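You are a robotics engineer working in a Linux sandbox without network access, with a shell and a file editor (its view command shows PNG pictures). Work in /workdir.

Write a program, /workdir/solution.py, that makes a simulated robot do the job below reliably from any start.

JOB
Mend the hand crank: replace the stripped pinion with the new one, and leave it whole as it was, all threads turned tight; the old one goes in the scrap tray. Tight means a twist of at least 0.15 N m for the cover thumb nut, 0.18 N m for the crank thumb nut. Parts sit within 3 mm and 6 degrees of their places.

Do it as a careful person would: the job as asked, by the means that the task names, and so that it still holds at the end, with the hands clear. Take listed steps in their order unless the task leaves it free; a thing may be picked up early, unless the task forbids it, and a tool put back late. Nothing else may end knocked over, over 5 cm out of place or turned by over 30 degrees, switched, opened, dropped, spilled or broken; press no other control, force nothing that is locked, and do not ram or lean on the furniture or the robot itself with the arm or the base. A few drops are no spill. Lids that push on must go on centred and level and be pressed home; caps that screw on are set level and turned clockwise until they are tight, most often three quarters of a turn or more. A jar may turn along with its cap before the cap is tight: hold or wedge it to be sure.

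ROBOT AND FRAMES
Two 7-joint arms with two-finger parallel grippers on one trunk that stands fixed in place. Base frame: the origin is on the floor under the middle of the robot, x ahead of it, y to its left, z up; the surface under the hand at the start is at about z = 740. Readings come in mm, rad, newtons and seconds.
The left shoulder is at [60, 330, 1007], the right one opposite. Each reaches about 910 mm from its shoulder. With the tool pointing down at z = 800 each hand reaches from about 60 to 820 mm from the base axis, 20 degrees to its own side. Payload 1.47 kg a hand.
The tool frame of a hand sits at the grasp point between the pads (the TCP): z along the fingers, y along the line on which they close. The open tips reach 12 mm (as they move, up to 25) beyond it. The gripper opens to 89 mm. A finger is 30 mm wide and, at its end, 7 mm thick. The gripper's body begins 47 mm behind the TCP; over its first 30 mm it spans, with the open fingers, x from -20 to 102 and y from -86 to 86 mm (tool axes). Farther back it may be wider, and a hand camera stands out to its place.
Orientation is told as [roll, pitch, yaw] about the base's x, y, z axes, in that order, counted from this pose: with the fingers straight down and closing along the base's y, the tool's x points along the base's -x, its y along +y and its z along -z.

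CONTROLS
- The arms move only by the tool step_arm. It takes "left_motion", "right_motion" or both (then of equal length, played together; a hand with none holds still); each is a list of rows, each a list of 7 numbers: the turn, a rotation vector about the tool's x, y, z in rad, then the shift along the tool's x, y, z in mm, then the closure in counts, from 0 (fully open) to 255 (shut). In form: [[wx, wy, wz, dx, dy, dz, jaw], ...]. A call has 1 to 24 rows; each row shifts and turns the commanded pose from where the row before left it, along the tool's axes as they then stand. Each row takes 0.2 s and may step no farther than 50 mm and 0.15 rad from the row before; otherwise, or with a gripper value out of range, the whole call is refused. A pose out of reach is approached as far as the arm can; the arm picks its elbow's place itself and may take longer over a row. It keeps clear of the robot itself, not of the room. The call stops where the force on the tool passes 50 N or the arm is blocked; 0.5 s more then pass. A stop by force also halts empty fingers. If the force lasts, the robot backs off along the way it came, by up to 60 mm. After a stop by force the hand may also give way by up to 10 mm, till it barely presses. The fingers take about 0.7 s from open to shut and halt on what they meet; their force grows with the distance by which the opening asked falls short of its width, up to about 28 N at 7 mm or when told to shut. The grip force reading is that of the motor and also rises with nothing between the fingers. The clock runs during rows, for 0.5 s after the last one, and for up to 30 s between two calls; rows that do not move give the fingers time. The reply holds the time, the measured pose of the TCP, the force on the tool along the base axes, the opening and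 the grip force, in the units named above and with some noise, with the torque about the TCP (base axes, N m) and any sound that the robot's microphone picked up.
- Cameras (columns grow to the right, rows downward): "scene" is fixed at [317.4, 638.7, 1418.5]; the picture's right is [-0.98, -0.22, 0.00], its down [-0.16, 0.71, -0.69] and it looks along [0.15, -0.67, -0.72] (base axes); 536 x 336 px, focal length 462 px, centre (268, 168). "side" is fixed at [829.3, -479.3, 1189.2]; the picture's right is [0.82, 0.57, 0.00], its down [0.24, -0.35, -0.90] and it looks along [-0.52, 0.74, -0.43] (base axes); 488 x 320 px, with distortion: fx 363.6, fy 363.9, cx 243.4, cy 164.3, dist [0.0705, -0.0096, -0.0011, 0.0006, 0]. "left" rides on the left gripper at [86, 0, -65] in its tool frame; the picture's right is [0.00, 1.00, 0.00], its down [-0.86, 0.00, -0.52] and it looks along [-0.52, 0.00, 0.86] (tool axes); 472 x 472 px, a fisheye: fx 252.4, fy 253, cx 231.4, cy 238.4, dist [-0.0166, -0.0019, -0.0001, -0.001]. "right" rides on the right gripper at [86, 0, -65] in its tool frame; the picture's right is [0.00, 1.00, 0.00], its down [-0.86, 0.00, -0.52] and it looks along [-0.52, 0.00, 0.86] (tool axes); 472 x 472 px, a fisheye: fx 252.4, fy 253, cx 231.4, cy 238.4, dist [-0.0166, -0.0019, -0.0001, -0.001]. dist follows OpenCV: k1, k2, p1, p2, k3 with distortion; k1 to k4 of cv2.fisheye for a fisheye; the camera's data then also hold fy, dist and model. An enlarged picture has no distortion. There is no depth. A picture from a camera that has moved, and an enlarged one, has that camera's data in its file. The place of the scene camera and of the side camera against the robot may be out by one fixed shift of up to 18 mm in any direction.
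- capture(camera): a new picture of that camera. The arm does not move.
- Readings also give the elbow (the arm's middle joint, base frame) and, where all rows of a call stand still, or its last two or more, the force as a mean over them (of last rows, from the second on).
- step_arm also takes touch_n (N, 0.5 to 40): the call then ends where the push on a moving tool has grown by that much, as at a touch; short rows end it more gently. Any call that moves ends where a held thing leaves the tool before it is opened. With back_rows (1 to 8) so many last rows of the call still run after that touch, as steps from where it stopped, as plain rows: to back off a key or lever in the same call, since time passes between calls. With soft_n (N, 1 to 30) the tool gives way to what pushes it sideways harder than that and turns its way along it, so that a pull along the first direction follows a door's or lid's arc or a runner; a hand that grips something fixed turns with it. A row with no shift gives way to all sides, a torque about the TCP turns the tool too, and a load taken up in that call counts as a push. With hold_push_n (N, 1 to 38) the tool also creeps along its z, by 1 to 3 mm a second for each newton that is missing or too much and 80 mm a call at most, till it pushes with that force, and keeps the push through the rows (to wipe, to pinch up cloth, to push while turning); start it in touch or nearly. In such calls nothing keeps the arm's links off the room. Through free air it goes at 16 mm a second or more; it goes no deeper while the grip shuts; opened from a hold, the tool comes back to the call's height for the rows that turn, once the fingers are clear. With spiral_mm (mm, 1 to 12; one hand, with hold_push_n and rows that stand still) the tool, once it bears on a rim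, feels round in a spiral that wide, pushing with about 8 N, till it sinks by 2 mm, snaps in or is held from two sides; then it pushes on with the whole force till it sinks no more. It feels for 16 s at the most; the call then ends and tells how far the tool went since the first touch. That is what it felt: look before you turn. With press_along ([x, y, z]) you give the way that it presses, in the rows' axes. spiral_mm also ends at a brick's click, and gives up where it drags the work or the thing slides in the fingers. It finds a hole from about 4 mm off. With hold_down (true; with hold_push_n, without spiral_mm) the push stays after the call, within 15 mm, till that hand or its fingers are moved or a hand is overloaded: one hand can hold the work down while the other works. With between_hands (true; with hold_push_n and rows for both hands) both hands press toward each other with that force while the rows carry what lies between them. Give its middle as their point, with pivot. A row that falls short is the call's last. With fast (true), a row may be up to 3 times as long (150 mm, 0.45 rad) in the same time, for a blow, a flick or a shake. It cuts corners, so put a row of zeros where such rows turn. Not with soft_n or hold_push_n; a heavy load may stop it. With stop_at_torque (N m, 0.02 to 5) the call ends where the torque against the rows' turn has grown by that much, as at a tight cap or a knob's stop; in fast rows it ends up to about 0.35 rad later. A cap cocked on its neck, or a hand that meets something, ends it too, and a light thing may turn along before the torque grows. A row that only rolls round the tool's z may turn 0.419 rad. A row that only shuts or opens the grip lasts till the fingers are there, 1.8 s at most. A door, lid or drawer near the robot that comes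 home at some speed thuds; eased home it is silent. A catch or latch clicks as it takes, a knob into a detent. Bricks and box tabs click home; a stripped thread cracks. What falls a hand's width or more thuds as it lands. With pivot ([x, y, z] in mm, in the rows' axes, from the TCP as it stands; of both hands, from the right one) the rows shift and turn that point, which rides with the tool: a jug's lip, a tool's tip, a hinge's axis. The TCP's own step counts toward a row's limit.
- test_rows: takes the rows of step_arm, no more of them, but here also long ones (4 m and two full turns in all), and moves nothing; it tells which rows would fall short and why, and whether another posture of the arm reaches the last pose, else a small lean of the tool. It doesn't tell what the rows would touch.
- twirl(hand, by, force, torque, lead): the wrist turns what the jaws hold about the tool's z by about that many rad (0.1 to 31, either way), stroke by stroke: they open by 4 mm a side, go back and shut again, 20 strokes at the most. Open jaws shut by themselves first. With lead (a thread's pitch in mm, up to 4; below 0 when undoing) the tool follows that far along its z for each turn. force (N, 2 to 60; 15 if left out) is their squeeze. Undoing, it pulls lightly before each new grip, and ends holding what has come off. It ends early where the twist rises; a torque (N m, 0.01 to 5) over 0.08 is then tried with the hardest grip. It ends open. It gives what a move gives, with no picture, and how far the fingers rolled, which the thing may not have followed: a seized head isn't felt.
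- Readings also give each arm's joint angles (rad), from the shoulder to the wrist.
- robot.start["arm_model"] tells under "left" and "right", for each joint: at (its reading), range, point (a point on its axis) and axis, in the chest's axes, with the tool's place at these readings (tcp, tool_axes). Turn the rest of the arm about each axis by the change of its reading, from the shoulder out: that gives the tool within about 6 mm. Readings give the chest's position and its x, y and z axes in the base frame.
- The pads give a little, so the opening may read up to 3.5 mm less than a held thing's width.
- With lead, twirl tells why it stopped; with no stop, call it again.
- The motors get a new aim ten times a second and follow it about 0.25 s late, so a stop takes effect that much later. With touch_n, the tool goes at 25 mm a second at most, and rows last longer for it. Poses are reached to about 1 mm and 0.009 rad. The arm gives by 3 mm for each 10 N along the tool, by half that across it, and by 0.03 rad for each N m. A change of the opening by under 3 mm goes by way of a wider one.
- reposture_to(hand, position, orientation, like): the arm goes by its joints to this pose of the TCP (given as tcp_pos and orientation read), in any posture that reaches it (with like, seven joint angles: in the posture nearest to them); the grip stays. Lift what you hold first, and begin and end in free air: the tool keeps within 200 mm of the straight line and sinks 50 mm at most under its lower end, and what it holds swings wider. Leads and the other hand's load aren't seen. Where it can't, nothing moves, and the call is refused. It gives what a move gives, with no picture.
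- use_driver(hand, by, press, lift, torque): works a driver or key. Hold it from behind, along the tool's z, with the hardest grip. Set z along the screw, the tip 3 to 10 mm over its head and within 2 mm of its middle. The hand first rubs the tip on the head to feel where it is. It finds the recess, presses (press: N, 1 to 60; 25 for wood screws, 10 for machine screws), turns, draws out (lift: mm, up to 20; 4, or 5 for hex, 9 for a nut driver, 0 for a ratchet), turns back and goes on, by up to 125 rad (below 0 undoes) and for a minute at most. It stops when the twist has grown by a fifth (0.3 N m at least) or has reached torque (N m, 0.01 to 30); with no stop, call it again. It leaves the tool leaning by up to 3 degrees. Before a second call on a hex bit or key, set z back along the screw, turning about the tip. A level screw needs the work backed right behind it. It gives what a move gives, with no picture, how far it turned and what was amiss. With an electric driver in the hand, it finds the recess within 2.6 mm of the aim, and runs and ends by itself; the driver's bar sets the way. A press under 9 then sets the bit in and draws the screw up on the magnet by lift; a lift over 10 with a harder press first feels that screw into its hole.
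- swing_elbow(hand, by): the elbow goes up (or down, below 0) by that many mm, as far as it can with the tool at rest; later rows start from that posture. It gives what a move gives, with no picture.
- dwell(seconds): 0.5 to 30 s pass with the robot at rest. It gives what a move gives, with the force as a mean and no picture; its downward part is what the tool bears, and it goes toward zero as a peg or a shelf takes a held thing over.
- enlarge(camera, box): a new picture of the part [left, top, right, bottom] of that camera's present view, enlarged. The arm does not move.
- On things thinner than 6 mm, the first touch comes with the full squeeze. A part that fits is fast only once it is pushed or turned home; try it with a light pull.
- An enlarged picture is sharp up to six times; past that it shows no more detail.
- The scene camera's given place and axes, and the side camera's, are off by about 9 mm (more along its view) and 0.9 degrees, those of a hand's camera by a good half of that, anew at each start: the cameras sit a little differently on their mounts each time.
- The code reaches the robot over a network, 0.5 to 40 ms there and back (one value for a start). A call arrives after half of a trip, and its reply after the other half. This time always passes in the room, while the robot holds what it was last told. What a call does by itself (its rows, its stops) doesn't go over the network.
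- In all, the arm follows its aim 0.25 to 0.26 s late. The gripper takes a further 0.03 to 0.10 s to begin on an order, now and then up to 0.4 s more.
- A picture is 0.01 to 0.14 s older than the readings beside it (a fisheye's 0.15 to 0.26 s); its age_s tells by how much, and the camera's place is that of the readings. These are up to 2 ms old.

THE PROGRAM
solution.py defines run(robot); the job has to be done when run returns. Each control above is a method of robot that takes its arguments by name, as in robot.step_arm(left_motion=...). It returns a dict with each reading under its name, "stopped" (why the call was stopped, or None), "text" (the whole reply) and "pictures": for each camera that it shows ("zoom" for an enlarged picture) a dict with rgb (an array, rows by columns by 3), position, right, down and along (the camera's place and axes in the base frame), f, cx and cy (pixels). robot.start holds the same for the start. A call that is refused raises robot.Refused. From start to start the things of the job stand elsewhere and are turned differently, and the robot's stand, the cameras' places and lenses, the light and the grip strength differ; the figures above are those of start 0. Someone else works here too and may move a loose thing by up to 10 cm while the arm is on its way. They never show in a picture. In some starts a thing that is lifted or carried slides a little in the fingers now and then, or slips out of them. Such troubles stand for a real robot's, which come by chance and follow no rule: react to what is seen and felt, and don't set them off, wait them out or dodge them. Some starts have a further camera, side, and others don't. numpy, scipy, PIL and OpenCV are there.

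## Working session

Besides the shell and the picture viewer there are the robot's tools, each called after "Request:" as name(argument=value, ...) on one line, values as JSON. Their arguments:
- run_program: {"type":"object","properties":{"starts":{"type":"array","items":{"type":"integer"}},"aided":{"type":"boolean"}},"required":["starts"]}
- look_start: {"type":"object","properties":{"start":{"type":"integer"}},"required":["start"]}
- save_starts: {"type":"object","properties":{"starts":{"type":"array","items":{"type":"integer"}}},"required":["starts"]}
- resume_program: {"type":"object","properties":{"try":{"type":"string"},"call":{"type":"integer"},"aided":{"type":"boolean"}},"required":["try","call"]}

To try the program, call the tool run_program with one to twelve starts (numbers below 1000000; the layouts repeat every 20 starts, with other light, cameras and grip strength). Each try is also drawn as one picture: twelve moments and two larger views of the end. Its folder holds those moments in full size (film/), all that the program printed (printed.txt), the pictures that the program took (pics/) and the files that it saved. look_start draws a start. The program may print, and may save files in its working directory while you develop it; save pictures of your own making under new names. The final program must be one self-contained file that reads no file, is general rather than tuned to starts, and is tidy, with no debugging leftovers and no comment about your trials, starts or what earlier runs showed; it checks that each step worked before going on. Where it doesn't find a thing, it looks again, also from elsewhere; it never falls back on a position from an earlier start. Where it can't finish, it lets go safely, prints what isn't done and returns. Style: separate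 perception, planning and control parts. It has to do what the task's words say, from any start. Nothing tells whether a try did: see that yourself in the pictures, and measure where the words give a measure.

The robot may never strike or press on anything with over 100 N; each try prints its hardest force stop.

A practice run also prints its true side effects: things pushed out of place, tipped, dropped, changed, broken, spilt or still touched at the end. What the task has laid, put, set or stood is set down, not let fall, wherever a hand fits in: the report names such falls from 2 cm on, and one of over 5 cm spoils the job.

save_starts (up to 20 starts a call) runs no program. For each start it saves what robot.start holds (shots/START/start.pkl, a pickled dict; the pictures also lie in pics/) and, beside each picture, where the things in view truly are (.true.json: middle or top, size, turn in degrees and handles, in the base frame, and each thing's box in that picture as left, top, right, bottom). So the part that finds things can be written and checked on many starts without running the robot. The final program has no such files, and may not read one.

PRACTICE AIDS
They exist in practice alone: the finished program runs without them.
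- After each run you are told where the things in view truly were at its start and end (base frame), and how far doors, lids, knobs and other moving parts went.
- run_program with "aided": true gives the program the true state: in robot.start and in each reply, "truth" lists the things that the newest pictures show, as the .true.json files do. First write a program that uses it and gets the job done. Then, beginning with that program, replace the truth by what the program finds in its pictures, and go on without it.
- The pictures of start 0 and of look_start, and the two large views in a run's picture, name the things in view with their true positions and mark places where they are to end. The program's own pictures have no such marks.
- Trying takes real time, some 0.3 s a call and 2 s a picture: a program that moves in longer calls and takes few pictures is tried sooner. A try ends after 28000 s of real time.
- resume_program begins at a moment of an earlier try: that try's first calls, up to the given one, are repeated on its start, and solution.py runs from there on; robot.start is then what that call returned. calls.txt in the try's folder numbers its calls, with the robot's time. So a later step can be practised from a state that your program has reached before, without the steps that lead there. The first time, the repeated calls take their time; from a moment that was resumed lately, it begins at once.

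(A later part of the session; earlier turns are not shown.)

```bash
cd /workdir && cat src/p4_plan.py src/p5_hand.py
```

```text
# ================================================================ planning

SHOULDERS = {"left": np.array([60.0, 330.0, 1007.0]), "right": np.array([60.0, -330.0, 1007.0])}
SHOULDER = SHOULDERS["left"]
CAMERA = np.array([86.0, 0.0, 64.0])
WRIST = np.array([0.0, 0.0, 240.0])
WRIST_RANGE = 2.6
PITCH_RANGE = (-1.0, 0.6)
PAD_POINTS = [np.array([x, 0.0, z]) for z in (-19, -22, -25) for x in (0, 4, -4, 8, -8)]


def azimuth(position, side="left"):
    return np.arctan2(*(position[:2] - SHOULDERS[side][:2])[::-1])


def within_reach(pose):
    """Whether the arm can hold the hand at this pose and a little above it, with room for the wrist to turn."""
    wrist = apply(pose, WRIST) + [0, 0, 40]
    bearing = azimuth(wrist)
    return (distance(wrist, SHOULDER) > 200 and np.linalg.norm(wrist - SHOULDER) < 705
            and pose[:3, 2] @ heading(bearing) < 0.6 and abs(wrap(yaw_of(pose) - bearing)) <= WRIST_RANGE + 0.15)


def looking_at(point, yaw, height, ahead=0.0, pitch=0.0):
    """The hand's pose that has the camera at some height over a point, or so far beyond it."""
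    return pitched(point + [0, 0, height] + ahead * heading(yaw), yaw, pitch) @ frame(-CAMERA)


def viewpoint(point, yaw, height, ahead=0.0):
    """A pose in reach, turned as little as may be from that yaw, for looking down on a point."""
    for pitch, back in ((0, 0), (0, 50), (-0.4, 50), (-0.8, 120)):
        for turn in (0, 0.4, -0.4, 0.8, -0.8, 1.4, -1.4, 2.2, -2.2, np.pi):
            pose = looking_at(point, yaw + turn, height, ahead - back, pitch)
            if within_reach(pose):
                return pose
    raise Failure("the arm can't get to where it is needed")


def hand_boxes(opening):
    """Boxes round the hand, in its frame, each as its lowest and its highest corner."""
    tip, half = -tip_reach(opening), opening / 2
    boxes = [[[-20, -half - 42, tip + 48], [20, half + 42, 77]], [[-20, -35, 47], [102, 35, 100]],
             [[-42, -86, 77], [42, 86, 110]], [[-55, -86, 110], [55, 86, 260]]]
    for outer, z in ((half + 8, tip), (half + 16, tip + 16)):
        boxes += [[[-15, half, z], [15, outer, 40]], [[-15, -outer, z], [15, -half, 40]]]
    return np.array(boxes, float)


def filling(boxes, spacing=15.0):
    """Points that fill some boxes, corners included."""
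    return np.vstack([list(product(*(np.linspace(a, b, int((b - a) / spacing) + 2) for a, b in corners.T)))
                      for corners in boxes])


def clearance(pose, boxes, obstacles):
    """How far the hand's boxes are from the nearest obstacle; gaps along the fingers, better known, count more."""
    local = apply(np.linalg.inv(pose), obstacles)
    local = local[np.abs(local[:, :2]).max(axis=1) < 140]
    gaps = np.maximum(np.maximum(boxes[:, :1] - local, local - boxes[:, 1:]), 0)
    return np.linalg.norm(gaps * [1, 1, 4], axis=-1).min(initial=40.0)


def sweep(start, goal, turn, count):
    """Poses along the straight way between two poses, which turns by so much about the vertical."""
    lean = Rotation.from_matrix(upright([0, 0, 0], -turn)[:3, :3] @ goal[:3, :3] @ start[:3, :3].T).as_rotvec()
    return [upright(start[:3, 3] + share * (goal[:3, 3] - start[:3, 3]), share * turn)
            @ twist(np.r_[0, 0, 0, share * lean]) @ frame([0, 0, 0], start[:3, :3])
            for share in np.linspace(0, 1, count + 1)]


def backed_off(pose, by):
    """The pose moved as nearly upward as it can be while the fingers stay in their planes."""
    way = np.array([0, 0, 1]) - pose[2, 1] * pose[:3, 1]
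    return frame(by * way / np.linalg.norm(way)) @ pose


def righting(lean):
    """The hand's pitch that stands a part upright which leans so in it, or else lays it on its side."""
    pitch = np.clip(-lean, *PITCH_RANGE)
    return pitch if abs(lean + pitch) < 0.5 else np.clip(np.sign(lean) * np.pi / 2 - lean, *PITCH_RANGE)


def standing(shape, hold, place, yaw, pitch=0.0):
    """The hand's pose that has a held part righted, then tipped by a further pitch, and resting on a place."""
    up = hold[:3, :3] @ shape.stance[2, :3]
    pose = pitched([0, 0, 0], yaw, righting(np.arctan2(up[0], up[2])) + pitch)
    foot = at_height(apply(pose @ hold, shape.solid.middle), apply(pose @ hold, shape.solid.skin)[:, 2].min())
    return frame(place - foot) @ pose


def can_go_on(shape, pose):
    """Whether the hand can work with a part that stands at this pose, or right it if it lies on its side."""
    if tilt_of(pose) < 0.8:
        return shape.small or within_reach(levelled(pose) @ shape.grip)
    place, up = apply(pose, shape.solid.middle) + 40 * pose[:3, 2], np.arctan2(pose[1, 2], pose[0, 2])
    return any(within_reach(pitched(place, up + turn, pitch)) for turn, pitch in zip((np.pi, 0), PITCH_RANGE))


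def clear_of_floor(pose, opening, floor):
    """The pose, raised as far as is needed for no part of the hand to be under a floor."""
    return raised(pose, max(floor - apply(pose, filling(hand_boxes(opening), np.inf))[:, 2].min(), 0))


def holds_well(shape, hold):
    """Whether a held part sits in the fingers about as it was taken."""
    slide = apply(hold, shape.grip[:3, 3] * [not shape.small, 1, 1])
    return abs(slide[0]) < 9 and abs(slide[2]) < 4.5 and tilt_of(hold) < 0.25


def sits(part, body, pose):
    """Whether a part at that pose is on its seat."""
    off = np.linalg.inv(body @ part.seat) @ pose
    return np.linalg.norm(off[:3, 3]) < 2.2 and (part.shape.small or abs(yaw_of(off)) < 0.08)


def lies_on_seat(part, body, pose):
    """Whether a part at that roughly known pose has fallen back on to its seat."""
    middle = part.shape.solid.middle
    return np.linalg.norm(apply(body @ part.seat, middle) - apply(pose, middle)) < 3 and tilt_of(pose) < 0.45


class Relief:
    """The heights of some obstacles, spread sideways by a margin, over a level ground."""
    CELL, MARGIN, HEADROOM = 4.0, 16.0, 14.0

    def __init__(self, obstacles, ground):
        self.low = obstacles[:, :2].min(axis=0) - 2 * self.MARGIN
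        size = (obstacles[:, :2].max(axis=0) + 2 * self.MARGIN - self.low) / self.CELL
        self.heights = np.full(size.astype(int), ground, np.float32)
        np.maximum.at(self.heights, self._cells(obstacles), obstacles[:, 2])
        span = int(2 * self.MARGIN / self.CELL) + 1
        self.heights = cv2.dilate(self.heights, cv2.getStructuringElement(cv2.MORPH_ELLIPSE, (span, span)))

    def _cells(self, points):
        cells = np.clip((points[:, :2] - self.low) / self.CELL, 0, np.array(self.heights.shape) - 1)
        return tuple(cells.astype(int).T)

    def over(self, pose, bulk):
        """The pose, raised as far as is needed for these points of it to be over everything."""
        points = apply(pose, bulk)
        return raised(pose, max((self.heights[self._cells(points)] - points[:, 2]).max() + self.HEADROOM, 0))

    def route(self, way, bulk, climb):
        """The poses of a way, raised to pass over everything, with no more than some climb between two."""
        heights = maximum_filter1d([self.over(pose, bulk)[2, 3] for pose in way], 3)
        steps = np.arange(len(way))
        heights = (heights - climb * np.abs(steps - steps[:, None])).max(axis=1)
        return [raised(pose, height - pose[2, 3]) for pose, height in zip(way, heights)]


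class Bench:
    """What is known of the mat and the things on it, and where the hand has room."""

    def __init__(self):
        self.floor = 752.0
        self.low, self.high = np.array([350.0, -260.0]), np.array([670.0, 540.0])
        self.colour = self.body = self.tray = None
        self.clutter = np.empty((0, 3))
        self.crank_nut = Part("crank thumb nut", CRANK_NUT, upright([0, 0, 76]))
        self.crank_arm = Part("crank arm", CRANK_ARM, upright([0, 0, 60]))
        self.cover_nuts = [Part("cover thumb nut", COVER_NUT, raised(stud, 47)) for stud in STUDS]
        self.cover = Part("gear cover", COVER, upright([0, 0, 24]))
        self.old_pinion = Part("stripped pinion", PINION, upright([48, 0, 26]))
        self.new_pinion = Part("new pinion", PINION, upright([48, 0, 26]), loose=upright([0, 0, 0]))
        self.parts = [self.crank_nut, self.crank_arm, *self.cover_nuts, self.cover, self.old_pinion, self.new_pinion]

    def pose_of(self, part):
        return self.body @ part.seat if part.seated else part.loose

    def crank_edges(self):
        """The edges that the body and the parts on it show from above."""
        edges = PLATE_EDGES + AXLE_EDGES + STUD_EDGES
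        if not self.crank_arm.seated:
            edges += HUB_EDGES
        if self.cover.seated:
            cover = COVER.edges.moved(self.cover.seat).where(lambda x, y, z: z < 50)
            for nut in self.cover_nuts:
                if nut.seated:
                    cover = cover.where(lambda x, y, z: np.hypot(x - nut.seat[0, 3], y - nut.seat[1, 3]) > 16)
            edges += cover
        else:
            edges += GEARBOX_EDGES
            if not (self.old_pinion.seated or self.new_pinion.seated):
                edges += PIN_EDGES
        if self.crank_arm.seated:
            edges = edges.where(lambda x, y, z: (x > 0) | (abs(y) > 20) | (z > 70))
        for nut in (self.crank_nut, *self.cover_nuts):
            if nut.seated:
                edges += nut.shape.edges.moved(nut.seat).where(lambda x, y, z: z > nut.seat[2, 3] + 13.5)
        return edges

    def solids(self, without=None):
        """The solid and the pose of everything on the mat but one part."""
        parts = [(part.shape.solid, self.pose_of(part)) for part in self.parts if not part.held and part is not without]
        return [(BODY, self.body), *parts] + [(TRAY, self.tray)] * (self.tray is not None)

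    def things(self, without=None):
        return np.vstack([self.clutter] + [apply(pose, solid.skin) for solid, pose in self.solids(without)])

    def obstacles(self, without=None):
        """The things on the mat, and whatever may lean beyond its far edge or stand at its ends."""
        y, height = np.meshgrid(np.arange(self.low[1], self.high[1], 20.0), np.arange(0.0, 260.0, 12.0))
        leaflet = np.column_stack([(self.high[0] + 14 + 0.45 * height).ravel(), y.ravel(), height.ravel()])
        ends = list(product(np.arange(self.low[0], self.high[0] + 60, 10.0), (self.low[1] - 5, self.high[1] + 5),
                            np.arange(15.0, 106.0, 15.0)))
        around = np.vstack([leaflet, ends]) + [0, 0, self.floor]
        return around if self.body is None else np.vstack([around, self.things(without)])

    def hideouts(self, part, strays):
        """Where a lost part may be: at some stray patches on the mat, then on the things round where it was lost."""
        solid, things, tile = part.shape.solid, self.things(without=part), 56.0
        last = at_height(apply(part.loose, solid.middle), self.floor)
        on_post = [raised(self.body @ part.seat, rise) for rise in np.arange(0, part.shape.entry + 6, 5)]

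        def hideout(place, reach):
            under = np.abs(things - place)[:, :2].max(axis=1) < reach + 0.3 * solid.extent
            likely = [pose for pose in on_post if distance(apply(pose, solid.middle), place) < reach + 10]
            return Hideout(place, reach, (things[under, 2] - self.floor).max(initial=3.0), likely)

        patches = [at_height(blob.points.mean(axis=0), self.floor) for blob in strays if blob.area > 12 * solid.extent]
        tiles = np.unique(np.round((things - last) / tile) * [tile, tile, 0], axis=0) + last
        nearest = partial(sorted, key=partial(distance, last))
        return ([hideout(place, 14 + 0.3 * solid.extent) for place in nearest(patches)[:4]]
                + [hideout(place, tile / 2 + 4) for place in nearest(tiles)[:12]])

    def grasp(self, part, yaw):
        """The hand's pose for working with a part that has room for the fingers and is near that yaw, if any."""
        shape, pose = part.shape, self.pose_of(part)
        turns = [0.0] if part.seated and shape.period else np.arange(0, 6.28, shape.period or np.pi / 36)
        options = (levelled(pose) @ upright([0, 0, 0], turn) @ shape.grip for turn in turns)
        boxes, obstacles = hand_boxes(shape.width + 11), self.obstacles(without=part)
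        rooms = [(clearance(option, boxes, obstacles), option) for option in options if within_reach(option)]
        scored = [(min(room, 15) - 3 * abs(wrap(yaw_of(option) - yaw)), option) for room, option in rooms
                  if part.seated or room > 3]
        return max(scored, key=itemgetter(0))[1] if scored else None

    def rescues(self, part):
        """Hand poses, with the width and the opening, that take a part however it lies; those that right it first."""
        shape, corners, options = part.shape, filling(hand_boxes(30), np.inf), []
        for (grip, width), angle in product(shape.grips, np.radians(np.arange(-180, 180, 5))):
            turned = part.loose @ grip @ pitched([0, 0, 0], 0, angle)
            pitch, laid = np.arctan2(-turned[2, 0], turned[2, 2]), righting(-angle)
            if abs(turned[2, 1]) > 0.45 or not PITCH_RANGE[0] <= pitch <= PITCH_RANGE[1]:
                continue
            cost = (10 * abs(laid - angle) + abs(pitch) + abs(laid) + 8 * abs(turned[2, 1])
                    + 0.03 * np.linalg.norm(grip[:3, 3] - shape.grip[:3, 3]))
            for pad in PAD_POINTS:
                pose = turned @ frame(-pad)
                if apply(pose, corners)[:, 2].min() > self.floor + 0.5 and within_reach(pose):
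                    fall = -apply(standing(shape, np.linalg.inv(pose) @ part.loose, 0.0, 0.0), corners)[:, 2].min()
                    options.append((cost + 0.1 * np.linalg.norm(pad - PAD_POINTS[0]) + 0.2 * max(fall, 0), pose, width))
        obstacles = self.obstacles()
        for room, spread in ((4.0, 12), (2.5, 9), (1.0, 7)):
            for _, pose, width in sorted(options, key=itemgetter(0)):
                opening = min(width + spread, OPENINGS[-1])
                if all(clearance(backed_off(pose, by), hand_boxes(opening), obstacles) > room for by in (0, 14, 30)):
                    yield pose, width, opening

    def placing(self, part, hold, yaw):
        """The hand's pose, as near to that yaw as the part allows, that has the held part on its seat."""
        seat, wanted = self.body @ part.seat, yaw + yaw_of(hold)
        if part.shape.period:
            wanted -= wrap(wanted - yaw_of(seat), part.shape.period)
        return upright(seat[:3, 3], wanted) @ np.linalg.inv(hold)

    def parking(self, shape, hold, width, start):
        """The nearest place on the bare mat, and the hand's yaw, for a held part, well clear of everything else."""
        cell, obstacles, boxes = 4.0, self.obstacles(), hand_boxes(width + 16)
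        free = np.ones(((self.high - self.low) / cell).astype(int) + 1, np.uint8)

        def cells(points):
            return tuple(np.clip((points[..., :2] - self.low) / cell, 0, np.array(free.shape) - 1).astype(int).T)

        free[cells(self.things())] = 0
        border = np.pad(np.ones(np.array(free.shape) - 2, np.uint8), 1)
        room = cell * np.minimum(cv2.distanceTransform(free, cv2.DIST_L2, 5), 2 * cv2.distanceTransform(border, 1, 3))
        places = np.array(list(product(*map(np.arange, self.low, self.high, (16.0, 16.0)), [self.floor])))
        places = np.array([place for place in places if 300 < distance(place, SHOULDER) < 600])
        options = []
        for turn in np.arange(-4, 5) * np.pi / 4:
            hand = standing(shape, hold, 0.0, yaw_of(start) + turn)
            gaps = room[cells(places[:, None] + apply(hand @ hold, shape.solid.rims.points[::4]))].min(axis=0)
            wanted = 40 if tilt_of(hand @ hold) < 0.2 else 80
            costs = np.hypot(*(places - start[:3, 3])[:, :2].T) + 60 * abs(turn) + 12 * np.maximum(wanted - gaps, 0)
            options += [(cost, place, frame(place) @ hand) for cost, place in zip(costs[gaps > 14], places[gaps > 14])]
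        options = [(place, hand) for _, place, hand in sorted(options, key=itemgetter(0))]
        for wanted, (place, hand) in product((18, 10, 4), options):
            if within_reach(hand) and can_go_on(shape, hand @ hold) and clearance(hand, boxes, obstacles) > wanted:
                return place, yaw_of(hand)
        raise Failure("the mat has no free place")

    def scrapping(self, shape, hold, yaw):
        """A place in the tray for a held part, and the hand's yaw and pitch there."""
        boxes, obstacles = hand_boxes(shape.width + 9), self.obstacles()
        scored = []
        for x, turn, pitch in product((0, 18, -18), np.arange(12) * np.pi / 6, (0.0, -0.2, -0.4, -0.6)):
            option = apply(self.tray, [x, 0, TRAY_FLOOR]), yaw_of(self.tray) + turn, pitch
            hand = standing(shape, hold, *option)
            if within_reach(hand):
                room = clearance(hand, boxes, obstacles[obstacles[:, 2] > self.floor + TRAY_FLOOR + 2])
                scored.append((min(room, 12) + 20 * pitch - 0.1 * abs(x) - abs(wrap(option[1] - yaw)), option))
        if not scored:
            raise Failure("the scrap tray is out of reach")
        return max(scored, key=itemgetter(0))[1]

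    def in_tray(self, point):
        return bool(np.all(np.abs(apply(np.linalg.inv(self.tray), point)) < TRAY_SIZE * [0.5, 0.5, 1]))

    def free_turn(self, part):
        """The longest span of yaws through which the hand can turn on a nut."""
        position = apply(self.body @ part.seat, part.shape.grip[:3, 3])
        yaws = azimuth(position) + np.linspace(-WRIST_RANGE, WRIST_RANGE, 27)
        boxes, obstacles = hand_boxes(part.shape.width + 8), self.obstacles(without=part)
        room = np.array([clearance(upright(position, yaw), boxes, obstacles) for yaw in yaws])
        free = np.flatnonzero(room >= min(6.0, np.median(room)))
        span = max(np.split(free, np.flatnonzero(np.diff(free) > 1) + 1), key=len)
        return yaws[span[0]], yaws[span[-1]]


# ================================================================ control

class Lost(Failure):
    """A part is not where it should be."""


class Hand:
    """An arm and its gripper. The hand's frame has x toward the camera and z up the arm."""
    TO_TOOL = np.array([1, -1, -1, 1, -1, -1])

    def __init__(self, robot, side):
        self.robot, self.side = robot, side
        self.sense = 1 if side == "left" else -1
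        self.reply = robot.start
        self.jaw = 0.0
        self.load_width = None
        self.still = True
        self.sync()

    def read(self, name):
        return self.reply[f"{self.side}_{name}"]

    @property
    def pose(self):
        axes = Rotation.from_euler("xyz", self.read("orientation")).as_matrix()
        return frame(self.read("tcp_pos"), axes * [-1, -1, 1])

    @property
    def opening(self):
        return self.read("grip_width")

    def sync(self):
        """Take the measured pose for the commanded one."""
        self.aim, self.doubt = self.pose, np.ones(2)

    def call(self, name, **arguments):
        self.reply = getattr(self.robot, name)(**arguments)
        self.still = name == "dwell"
        if self.load_width and self.opening < self.load_width - 8:
            self.load_width = None
            self.sync()
            raise Lost("a part slipped out of the fingers")
        return self.reply["stopped"]

    def settle(self):
        if not self.still:
            self.call("dwell", seconds=0.5)

    def play(self, poses, **options):
        """Follow some poses from the first, which is the commanded one. Gives why it stopped, if it did."""
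        steps = [np.linalg.inv(a) @ b for a, b in zip(poses, poses[1:])]
        motions = [np.r_[Rotation.from_matrix(step[:3, :3]).as_rotvec(), step[:3, 3]] for step in steps]
        rows = [[*(motion * self.TO_TOOL).round(7).tolist(), self.jaw] for motion in motions]
        self.aim = poses[-1]
        for first in range(0, len(rows), 24):
            if self.call("step_arm", **{f"{self.side}_motion": rows[first:first + 24]}, **options):
                return self.reply["stopped"]
        return None

    def turn_to(self, goal):
        """The turn about the vertical to a pose that keeps the wrist within its range."""
        start, end = (azimuth(apply(pose, WRIST), self.side) for pose in (self.aim, goal))
        return wrap(yaw_of(goal) - end) - wrap(yaw_of(self.aim) - start) + wrap(end - start)

    def way_to(self, goal, step):
        turn = self.turn_to(goal)
        angle = abs(turn) + np.arccos(np.clip(goal[:3, 2] @ self.aim[:3, 2], -1, 1))
        length = np.linalg.norm(goal[:3, 3] - self.aim[:3, 3])
        return sweep(self.aim, goal, turn, int(max(length / step, angle / 0.14)) + 1)

    def follow(self, way):
        """Go along some poses through free air. Tells whether it got to the last."""
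        if self.play([self.aim, *way[1:]]):
            self.sync()
            return False
        return self._track(np.linalg.norm(way[-1][:3, 3] - way[0][:3, 3]), 1.5)

    def move(self, goal):
        return np.allclose(goal, self.aim, atol=[0.02, 0.02, 0.02, 2]) or self.follow(self.way_to(goal, 40.0))

    def feel(self, goal, force=4.0, step=4.0):
        """Go slowly to a pose, but only as far as a touch. Tells whether it got there."""
        length = np.linalg.norm(goal[:3, 3] - self.aim[:3, 3])
        if not self.play(self.way_to(goal, step), touch_n=force):
            return self._track(length, 0.15)
        if distance(self.pose[:3, 3], goal[:3, 3]) < 2:
            self.aim = raised(goal, self.pose[2, 3] - goal[2, 3])
        else:
            self.sync()
        return False

    def _track(self, length, noise):
        """Improve the estimate of the commanded pose by a reading, which scatters round it."""
        shift = self.pose[:3, 3] - self.aim[:3, 3]
        lean = Rotation.from_matrix(self.pose[:3, :3] @ self.aim[:3, :3].T).as_rotvec()
        if np.linalg.norm(shift) > 8 or np.linalg.norm(lean) > 0.04:
            self.sync()
            return False
        self.doubt += [0.02 + (0.003 * length) ** 2, 0.03]
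        gain = self.doubt / (self.doubt + [noise, 1.0])
        self.doubt *= 1 - gain
        self.aim = frame(self.aim[:3, 3] + gain[0] * shift,
                         Rotation.from_rotvec(gain[1] * lean).as_matrix() @ self.aim[:3, :3])
        return True

    def set_opening(self, opening):
        self.load_width = None
        if closure(opening) != self.jaw:
            self.jaw = closure(opening)
            self.play([self.aim, self.aim])

    def grip(self, width):
        """Shut the fingers. Tells whether they hold something of that width."""
        self.set_opening(0)
        if abs(self.opening - width) < 3:
            self.load_width = self.opening
        return self.load_width is not None

    def roll(self, angle, lead=0.0, axis=None, step=0.415, **options):
        """Turn anticlockwise about an upright axis, by default the hand's, following a thread of that lead."""
        count = int(abs(angle) / step) + 1
        pivot = self.aim if axis is None else frame(axis)
        turn = upright([0, 0, lead * angle / count / (2 * np.pi)], angle / count)
        poses = [pivot @ np.linalg.matrix_power(turn, k) @ np.linalg.inv(pivot) @ self.aim for k in range(count + 1)]
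        stopped = self.play(poses, fast=bool(lead) and step > 0.15, **options)
        if stopped:
            self.sync()
        return stopped

    def reposture(self, goal):
        """Go to a pose in the posture with the elbow over the line from the shoulder to the hand."""
        bearing = float(azimuth(goal[:3, 3], self.side))
        wrist = float(wrap(yaw_of(goal) - bearing))
        angles = Rotation.from_matrix(goal[:3, :3] * [-1, -1, 1]).as_euler("xyz")
        with suppress(self.robot.Refused):
            self.call("reposture_to", hand=self.side, position=goal[:3, 3].tolist(), orientation=angles.tolist(),
                      like=[-self.sense * bearing, 0.3, 0.0, 1.7, 0.0, 1.3, self.sense * wrist])
        self.sync()


class Eye:
    """The camera on a hand."""

    def __init__(self, hand):
        self.robot, self.hand = hand.robot, hand
        self.lens = hand.robot.start["pictures"][hand.side]
        self.place = np.linalg.inv(hand.pose) @ camera_pose(self.lens)
        self.mount = np.eye(4)

    def shift(self, rise):
        """Take the camera to sit so much farther up the arm."""
        self.mount = np.linalg.inv(self.place) @ raised(self.place @ self.mount, rise)

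    def wide(self):
        self.hand.settle()
        return self._view(self.robot.capture(camera=self.hand.side)["pictures"][self.hand.side])

    def close(self, points, margin):
        """An enlarged view of those points that are in sight, with a margin round them."""
        self.hand.settle()
        camera = self.hand.pose @ self.place @ self.mount
        size = np.array(np.shape(self.lens["rgb"])[1::-1])
        pixels = project(self.lens, camera, points)
        shown = np.linalg.norm(pixels - size / 2, axis=1) < 0.42 * size[0]
        shown &= ~behind_hand(self.hand.pose, self.hand.opening, camera[:3, 3], points)
        if not shown.any():
            return self.wide()
        margin *= self.lens["f"] / np.linalg.norm(points[shown] - camera[:3, 3], axis=1).mean()
        low, high = pixels[shown].min(axis=0) - margin, pixels[shown].max(axis=0) + margin
        half = np.clip((high - low) / 2, 40, size / 2)
        middle = np.clip((low + high) / 2, half, size - half)
        corners = np.r_[middle - half, middle + half].round().astype(int).tolist()
        return self._view(self.robot.enlarge(camera=self.hand.side, box=corners)["pictures"]["zoom"])

    def _view(self, picture):
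        return View(picture, self.mount, self.hand.pose, self.hand.opening)
```

```bash
cd /workdir && sed -n 1,310p src/p6_work.py
```

```text
class Mover:
    """Takes the hand and its load about over the bench."""
    WAYPOINT, HOME = upright(SHOULDER + [450, -140, 0]), upright(SHOULDER + [410, -20, 0])

    def __init__(self, hand, bench):
        self.hand, self.bench = hand, bench
        self.part = self.hold = None

    @property
    def yaw(self):
        return yaw_of(self.hand.aim)

    def pass_over(self, goal):
        """Go over everything to a pose, or to as little above it as is safe. Tells whether it got there."""
        hand, relief = self.hand, Relief(self.bench.obstacles(), self.bench.floor + 12)
        bulk = filling(hand_boxes(hand.opening))
        if self.part:
            bulk = np.vstack([bulk, apply(self.hold, self.part.shape.solid.skin)])
        goal = relief.over(goal, bulk)
        way = relief.route(hand.way_to(goal, 25.0), bulk, 25.0)
        return hand.move(way[0]) and hand.follow(way) and hand.move(goal)

    def travel(self, goal):
        if not self.pass_over(goal) and not self.pass_over(goal):
            self.straighten()
            if not self.pass_over(goal):
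                raise Failure("the arm can't get to where it is needed")

    def rise(self, height):
        """Go straight up till the hand is at least so high over the mat."""
        self.hand.move(raised(self.hand.aim, max(self.bench.floor + height - self.hand.aim[2, 3], 0)))

    def retreat(self, by=24.0):
        self.hand.feel(backed_off(self.hand.aim, by), force=10, step=8.0)

    def straighten(self):
        """Bring the arm back to its plain posture, high over the mat."""
        self.rise(150)
        self.hand.move(self.WAYPOINT)
        self.hand.reposture(self.HOME)

    def keep_posture(self):
        if abs(self.hand.read("joint angles")[2]) > 0.7:
            self.straighten()


class Scout(Mover):
    """Goes and looks, and keeps what is known of the bench up to date."""

    def __init__(self, hand, bench):
        super().__init__(hand, bench)
        self.eye = Eye(hand)

    def see(self, points=None, margin=0.0):
        """A view, enlarged on some points if given, without what the hand's load hides."""
        view = self.eye.wide() if points is None else self.eye.close(points, margin)
        if self.part:
            view.block(apply(view.hand @ self.hold, self.part.shape.solid.skin))
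        return view

    def survey(self):
        """Two views from high up that take in the whole mat."""
        bench, views = self.bench, []
        middle = (bench.low + bench.high) / 2
        for aside in sorted((-170, 170), key=lambda y: abs(middle[1] + y - self.hand.aim[1, 3])):
            self.travel(viewpoint(at_height(middle + [50, aside], bench.floor), 0.0, 320))
            views.append(self.see())
        return views

    def chart(self, views, height=6.0):
        bench = self.bench
        return Chart(views, at_height((bench.low + bench.high) / 2, bench.floor + height), 480, bench.colour)

    def find_crank(self, views):
        """Where the crank roughly stands, by its edges within the large patches on the mat."""
        bench = self.bench
        for blob in self.chart(views).things(bench.low + 6, bench.high - 6)[:3]:
            if blob.area < 6000:
                break
            middle = at_height(blob.points.mean(axis=0), bench.floor)
            self.travel(viewpoint(middle, 0.0, 280))
            view = self.see(np.array([middle + [0, 0, 30]]), 115)
            pose, score = search(view, bench.crank_edges(), upright(middle), 60, np.radians(np.arange(0, 360, 4)), 2.0)
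            if score > 0.3:
                bench.body = pose
                return
        raise Failure("the crank is not to be seen")

    def calibrate(self):
        """Find the camera's mounting error and the mat's height from views all round the crank."""
        bench, views, poses = self.bench, [], []
        edges, middle = bench.crank_edges(), apply(bench.body, [18, 0, 50])
        for turn, pitch, ahead in ((1.5, 0, 0), (0.7, 0.3, 70), (0, -0.45, 0), (-0.7, 0, 90), (-1.5, 0, 0)):
            self.travel(looking_at(middle, azimuth(middle) + turn, 175 - 55 * pitch, ahead, pitch))
            view = self.see(apply(bench.body, edges.points), 12)
            pose = max((search(view, edges, raised(bench.body, dz), 18, np.radians([-4, -2, 0, 2, 4]))
                        for dz in (-8, 0, 8)), key=itemgetter(1))[0]
            pose = refine(view, edges, pose, (X, Y, Z, YAW), reaches=(2.0, 1.2))[0]
            pose, share = refine(view, edges, pose, range(6))
            if share > 0.45:
                views.append(view)
                poses.append(pose)
        if len(views) < 4:
            raise Failure("the crank is not to be made out")
        mount, pose, share = calibrate(views, poses, edges)
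        if share < 0.5:
            raise Failure("the views of the crank don't agree")
        self.eye.mount, bench.body, bench.floor = mount, pose, pose[2, 3]

    def touch_off(self):
        """Touch the top of the crank thumb nut with the fingertips, to tie the camera's heights to theirs."""
        bench, hand = self.bench, self.hand
        top = apply(bench.pose_of(bench.crank_nut), [0, 0, CRANK_NUT.solid.top + tip_reach(0)])
        touch = upright(top, bench.free_turn(bench.crank_nut)[0])
        hand.set_opening(0)
        self.travel(touch)
        if hand.feel(raised(touch, 6)) and not hand.feel(raised(touch, -5), 3.0, 0.7):
            rise = hand.pose[2, 3] - top[2]
            self.eye.shift(rise)
            bench.body, bench.floor = raised(bench.body, rise), bench.floor + rise
        self.retreat()

    def measure_crank(self, yaw):
        """Look down on the crank to learn exactly where it stands."""
        bench = self.bench
        for turn in (0, 0.8, -0.8):
            edges, middle = bench.crank_edges(), apply(bench.body, [22, 0, 16])
            self.travel(viewpoint(middle, yaw + turn, 190, 0 if self.part is bench.cover else 25))
            view = self.see(apply(bench.body, edges.points), 6)
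            guess = search(view, edges, bench.body, 14, np.radians(np.arange(-9, 10, 1.5)))[0]
            pose, share = max((refine(view, edges, start, (X, Y, YAW)) for start in (bench.body, guess)),
                              key=itemgetter(1))
            if share > 0.5:
                bench.body = pose
                return
            self.find_crank(self.survey())
        raise Failure("the crank is not to be made out")

    def measure_seat(self):
        """See past the held part where its seat is. Tells whether the crank is still there."""
        bench, seat = self.bench, self.part.seat
        edges = bench.crank_edges().where(lambda x, y, z: np.hypot(x - seat[0, 3], y) < 35 + 50 * (seat[0, 3] < 9))
        view = self.see(apply(bench.body, edges.points), 3)
        pose, share = refine(view, edges, bench.body, (X, Y), reaches=(1.2, 0.8, 0.5))
        if share > 0.4:
            bench.body = pose
        return share > 0.4

    def find_tray(self):
        """Look down on the scrap tray; search the mat for it if it is not where it was."""
        bench = self.bench
        middle = at_height(bench.tray[:3, 3], bench.floor + TRAY.top)
        self.travel(viewpoint(middle, azimuth(middle), 190))
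        trays = Chart([self.see()], middle, 200, bench.colour).trays(bench.low, bench.high)
        trays = trays or self.chart(self.survey(), TRAY.top).trays(bench.low, bench.high)
        if not trays:
            raise Failure("the scrap tray is not to be found")
        bench.tray = raised(trays[0].pose, -TRAY.top)

    def find(self, part, yaw):
        """Look from above at a loose part that stands about where it was, to learn exactly where."""
        shape = part.shape
        self.travel(viewpoint(part.loose[:3, 3], yaw, 140 + shape.solid.radius, 25))
        pose, share = fit_lying(self.see(apply(part.loose, shape.edges.points), 15), shape, part.loose, 12, 0.2)
        if share < 0.55:
            raise Lost(f"the {part.name} is not where it was")
        part.loose = pose

    def sight(self, shape, guess):
        """The pose of a part that is between the fingers, if it is seen there."""
        eye = apply(np.linalg.inv(guess) @ self.hand.pose, CAMERA)
        if eye[2] < 0.4 * np.linalg.norm(eye):
            return None
        pose, share = fit_gripped(self.eye.close(apply(guess, shape.edges.points), 7), shape, guess)
        return pose if share > 0.55 else None

    def check_hold(self):
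        """See how the part now sits in the fingers. Tells whether it was seen."""
        self.hand.settle()
        pose = self.sight(self.part.shape, self.hand.pose @ self.hold)
        if pose is not None:
            self.hold = np.linalg.inv(self.hand.pose) @ pose
        return pose is not None

    def strays(self, views, part=None):
        """The patches on the mat that no known thing, other than that part, accounts for."""
        bench = self.bench
        for view, (solid, pose) in product(views, bench.solids(without=part)):
            view.block_round(apply(pose, solid.skin), 6)
        clutter = cKDTree(bench.clutter[:, :2])
        return [blob for blob in self.chart(views).traces(bench.low + 6, bench.high - 6)
                if blob.area > 100 and np.mean(clutter.query(blob.points[:, :2])[0] > 8) > 0.4]

    def look_into(self, hideout, part, aside):
        """Look from four sides for a part in a hideout. Gives its likeliest pose there and how well that is seen."""
        bench, extent, views = self.bench, part.shape.solid.extent, []
        self.keep_posture()
        for turn, ahead in ((0, 0), (1.2, 90), (0, 110), (-1.2, 90)):
            self.travel(viewpoint(hideout.middle, azimuth(hideout.place) + turn + aside, 190 + 0.7 * extent, ahead))
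            views.append(self.see(np.array([hideout.middle]), hideout.reach + extent))
        return find_tumbled(views, bench.colour, part.shape, hideout, bench.solids(without=part))

    def locate(self, part):
        """Search for a part till it is seen how it lies."""
        best = None, 0.0
        for aside in (0.0, 0.6):
            for hideout in self.bench.hideouts(part, self.strays(self.survey(), part)):
                best = max(best, self.look_into(hideout, part, aside), key=itemgetter(1))
                if best[1] > 0.6:
                    break
            if best[1] > 0.45:
                part.loose = best[0]
                return
        raise Failure(f"the {part.name} is not to be found")


class Fitter(Scout):
    """Takes parts and puts them where they belong."""

    # ------------------------------------------------------------ taking

    def reach_for(self, part, yaw):
        """Bring the open fingers round a part, and see that it is between them. Gives its pose."""
        bench, hand, shape = self.bench, self.hand, part.shape
        for _ in range(4):
            grasp = bench.grasp(part, yaw)
            look = self.measure_crank if part.seated else partial(self.find, part)
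            look(yaw if grasp is None else yaw_of(grasp))
            grasp = bench.grasp(part, yaw)
            if grasp is None:
                raise (Failure if part.seated else Lost)(f"the hand can't get at the {part.name}")
            hand.set_opening(shape.width + 11)
            self.travel(grasp)
            if hand.feel(raised(grasp, 8), step=8.0) and hand.feel(grasp):
                expected = bench.pose_of(part) @ shape.stance
                pose = self.sight(shape, expected)
                if pose is not None and np.linalg.norm(pose[:3, 3] - expected[:3, 3]) < 4:
                    return pose
            self.retreat()
        raise Failure(f"the fingers don't get round the {part.name}")

    def lift(self, part, pose, rise, force):
        """Lift the gripped part if it comes freely, else go back. Tells whether it came."""
        hand, start = self.hand, self.hand.aim
        self.part, self.hold, part.held = part, np.linalg.inv(hand.pose) @ pose, True
        if hand.feel(raised(start, rise), force, force / 4):
            return True
        hand.feel(start, 20)
        self.part, self.hold, part.held = None, None, False
        return False

    def take(self, part, yaw):
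        """Take up a part that stands loose or lies free on its seat."""
        hand, shape = self.hand, part.shape
        for _ in range(4):
            pose = self.reach_for(part, yaw)
            if hand.grip(shape.width) and self.lift(part, pose, shape.entry + 3 if part.seated else 8, 12):
                return
            hand.set_opening(shape.width + 11)
            self.retreat()
        raise Failure(f"the {part.name} can't be taken up")

    def grip_nut(self, part, expected):
        """See the nut on its thread between the open fingers, centre them and grip. Gives its pose."""
        seen = self.sight(part.shape, expected)
        pose = upright((expected if seen is None else seen)[:3, 3], self.yaw)
        self.hand.feel(pose @ part.shape.grip)
        if not self.hand.grip(part.shape.width):
            part.loose = pose
            raise Lost(f"the {part.name} is not on its thread")
        return pose

    def turn_back(self, shape, yaw):
        """Open the fingers round a nut and roll the wrist to begin the next stroke."""
        hand = self.hand
        hand.set_opening(shape.width + 8)
        hand.roll(hand.turn_to(upright(hand.aim[:3, 3], yaw)))

    def unscrew(self, part):
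        """Turn a nut off its thread and take it."""
        hand, shape = self.hand, part.shape
        low, high = self.bench.free_turn(part)
        pose = self.reach_for(part, low)
        seat = (self.bench.body @ part.seat)[2, 3]
        for _ in range(int(90 / (high - low))):
            pose = self.grip_nut(part, pose)
            turn = hand.turn_to(upright(hand.aim[:3, 3], high))
            hand.roll(turn, shape.lead)
            pose = upright(pose[:3, 3] + [0, 0, turn * shape.lead / (2 * np.pi)], self.yaw)
            if pose[2, 3] > seat + 3 and self.lift(part, pose, 8, 4):
                return
            self.turn_back(shape, low)
        raise Failure(f"the {part.name} doesn't come off")

    # ------------------------------------------------------------ putting down

    def let_go(self, loose):
        """Open the fingers; the part stays at that pose, or on its seat."""
        self.hand.set_opening(self.hand.opening + 9)
        self.part.loose, self.part.held = loose, False
        self.part = self.hold = None

    def set_down(self, place, yaw, pitch=0.0):
        """Stand the held part on a place, and see it stand. Tells whether it met its footing there."""
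        hand, part, shape = self.hand, self.part, self.part.shape
        self.travel(standing(shape, self.hold, place, yaw, pitch))
        known = self.check_hold()
        goal = clear_of_floor(standing(shape, self.hold, place, yaw, pitch), hand.opening, place[2])
```

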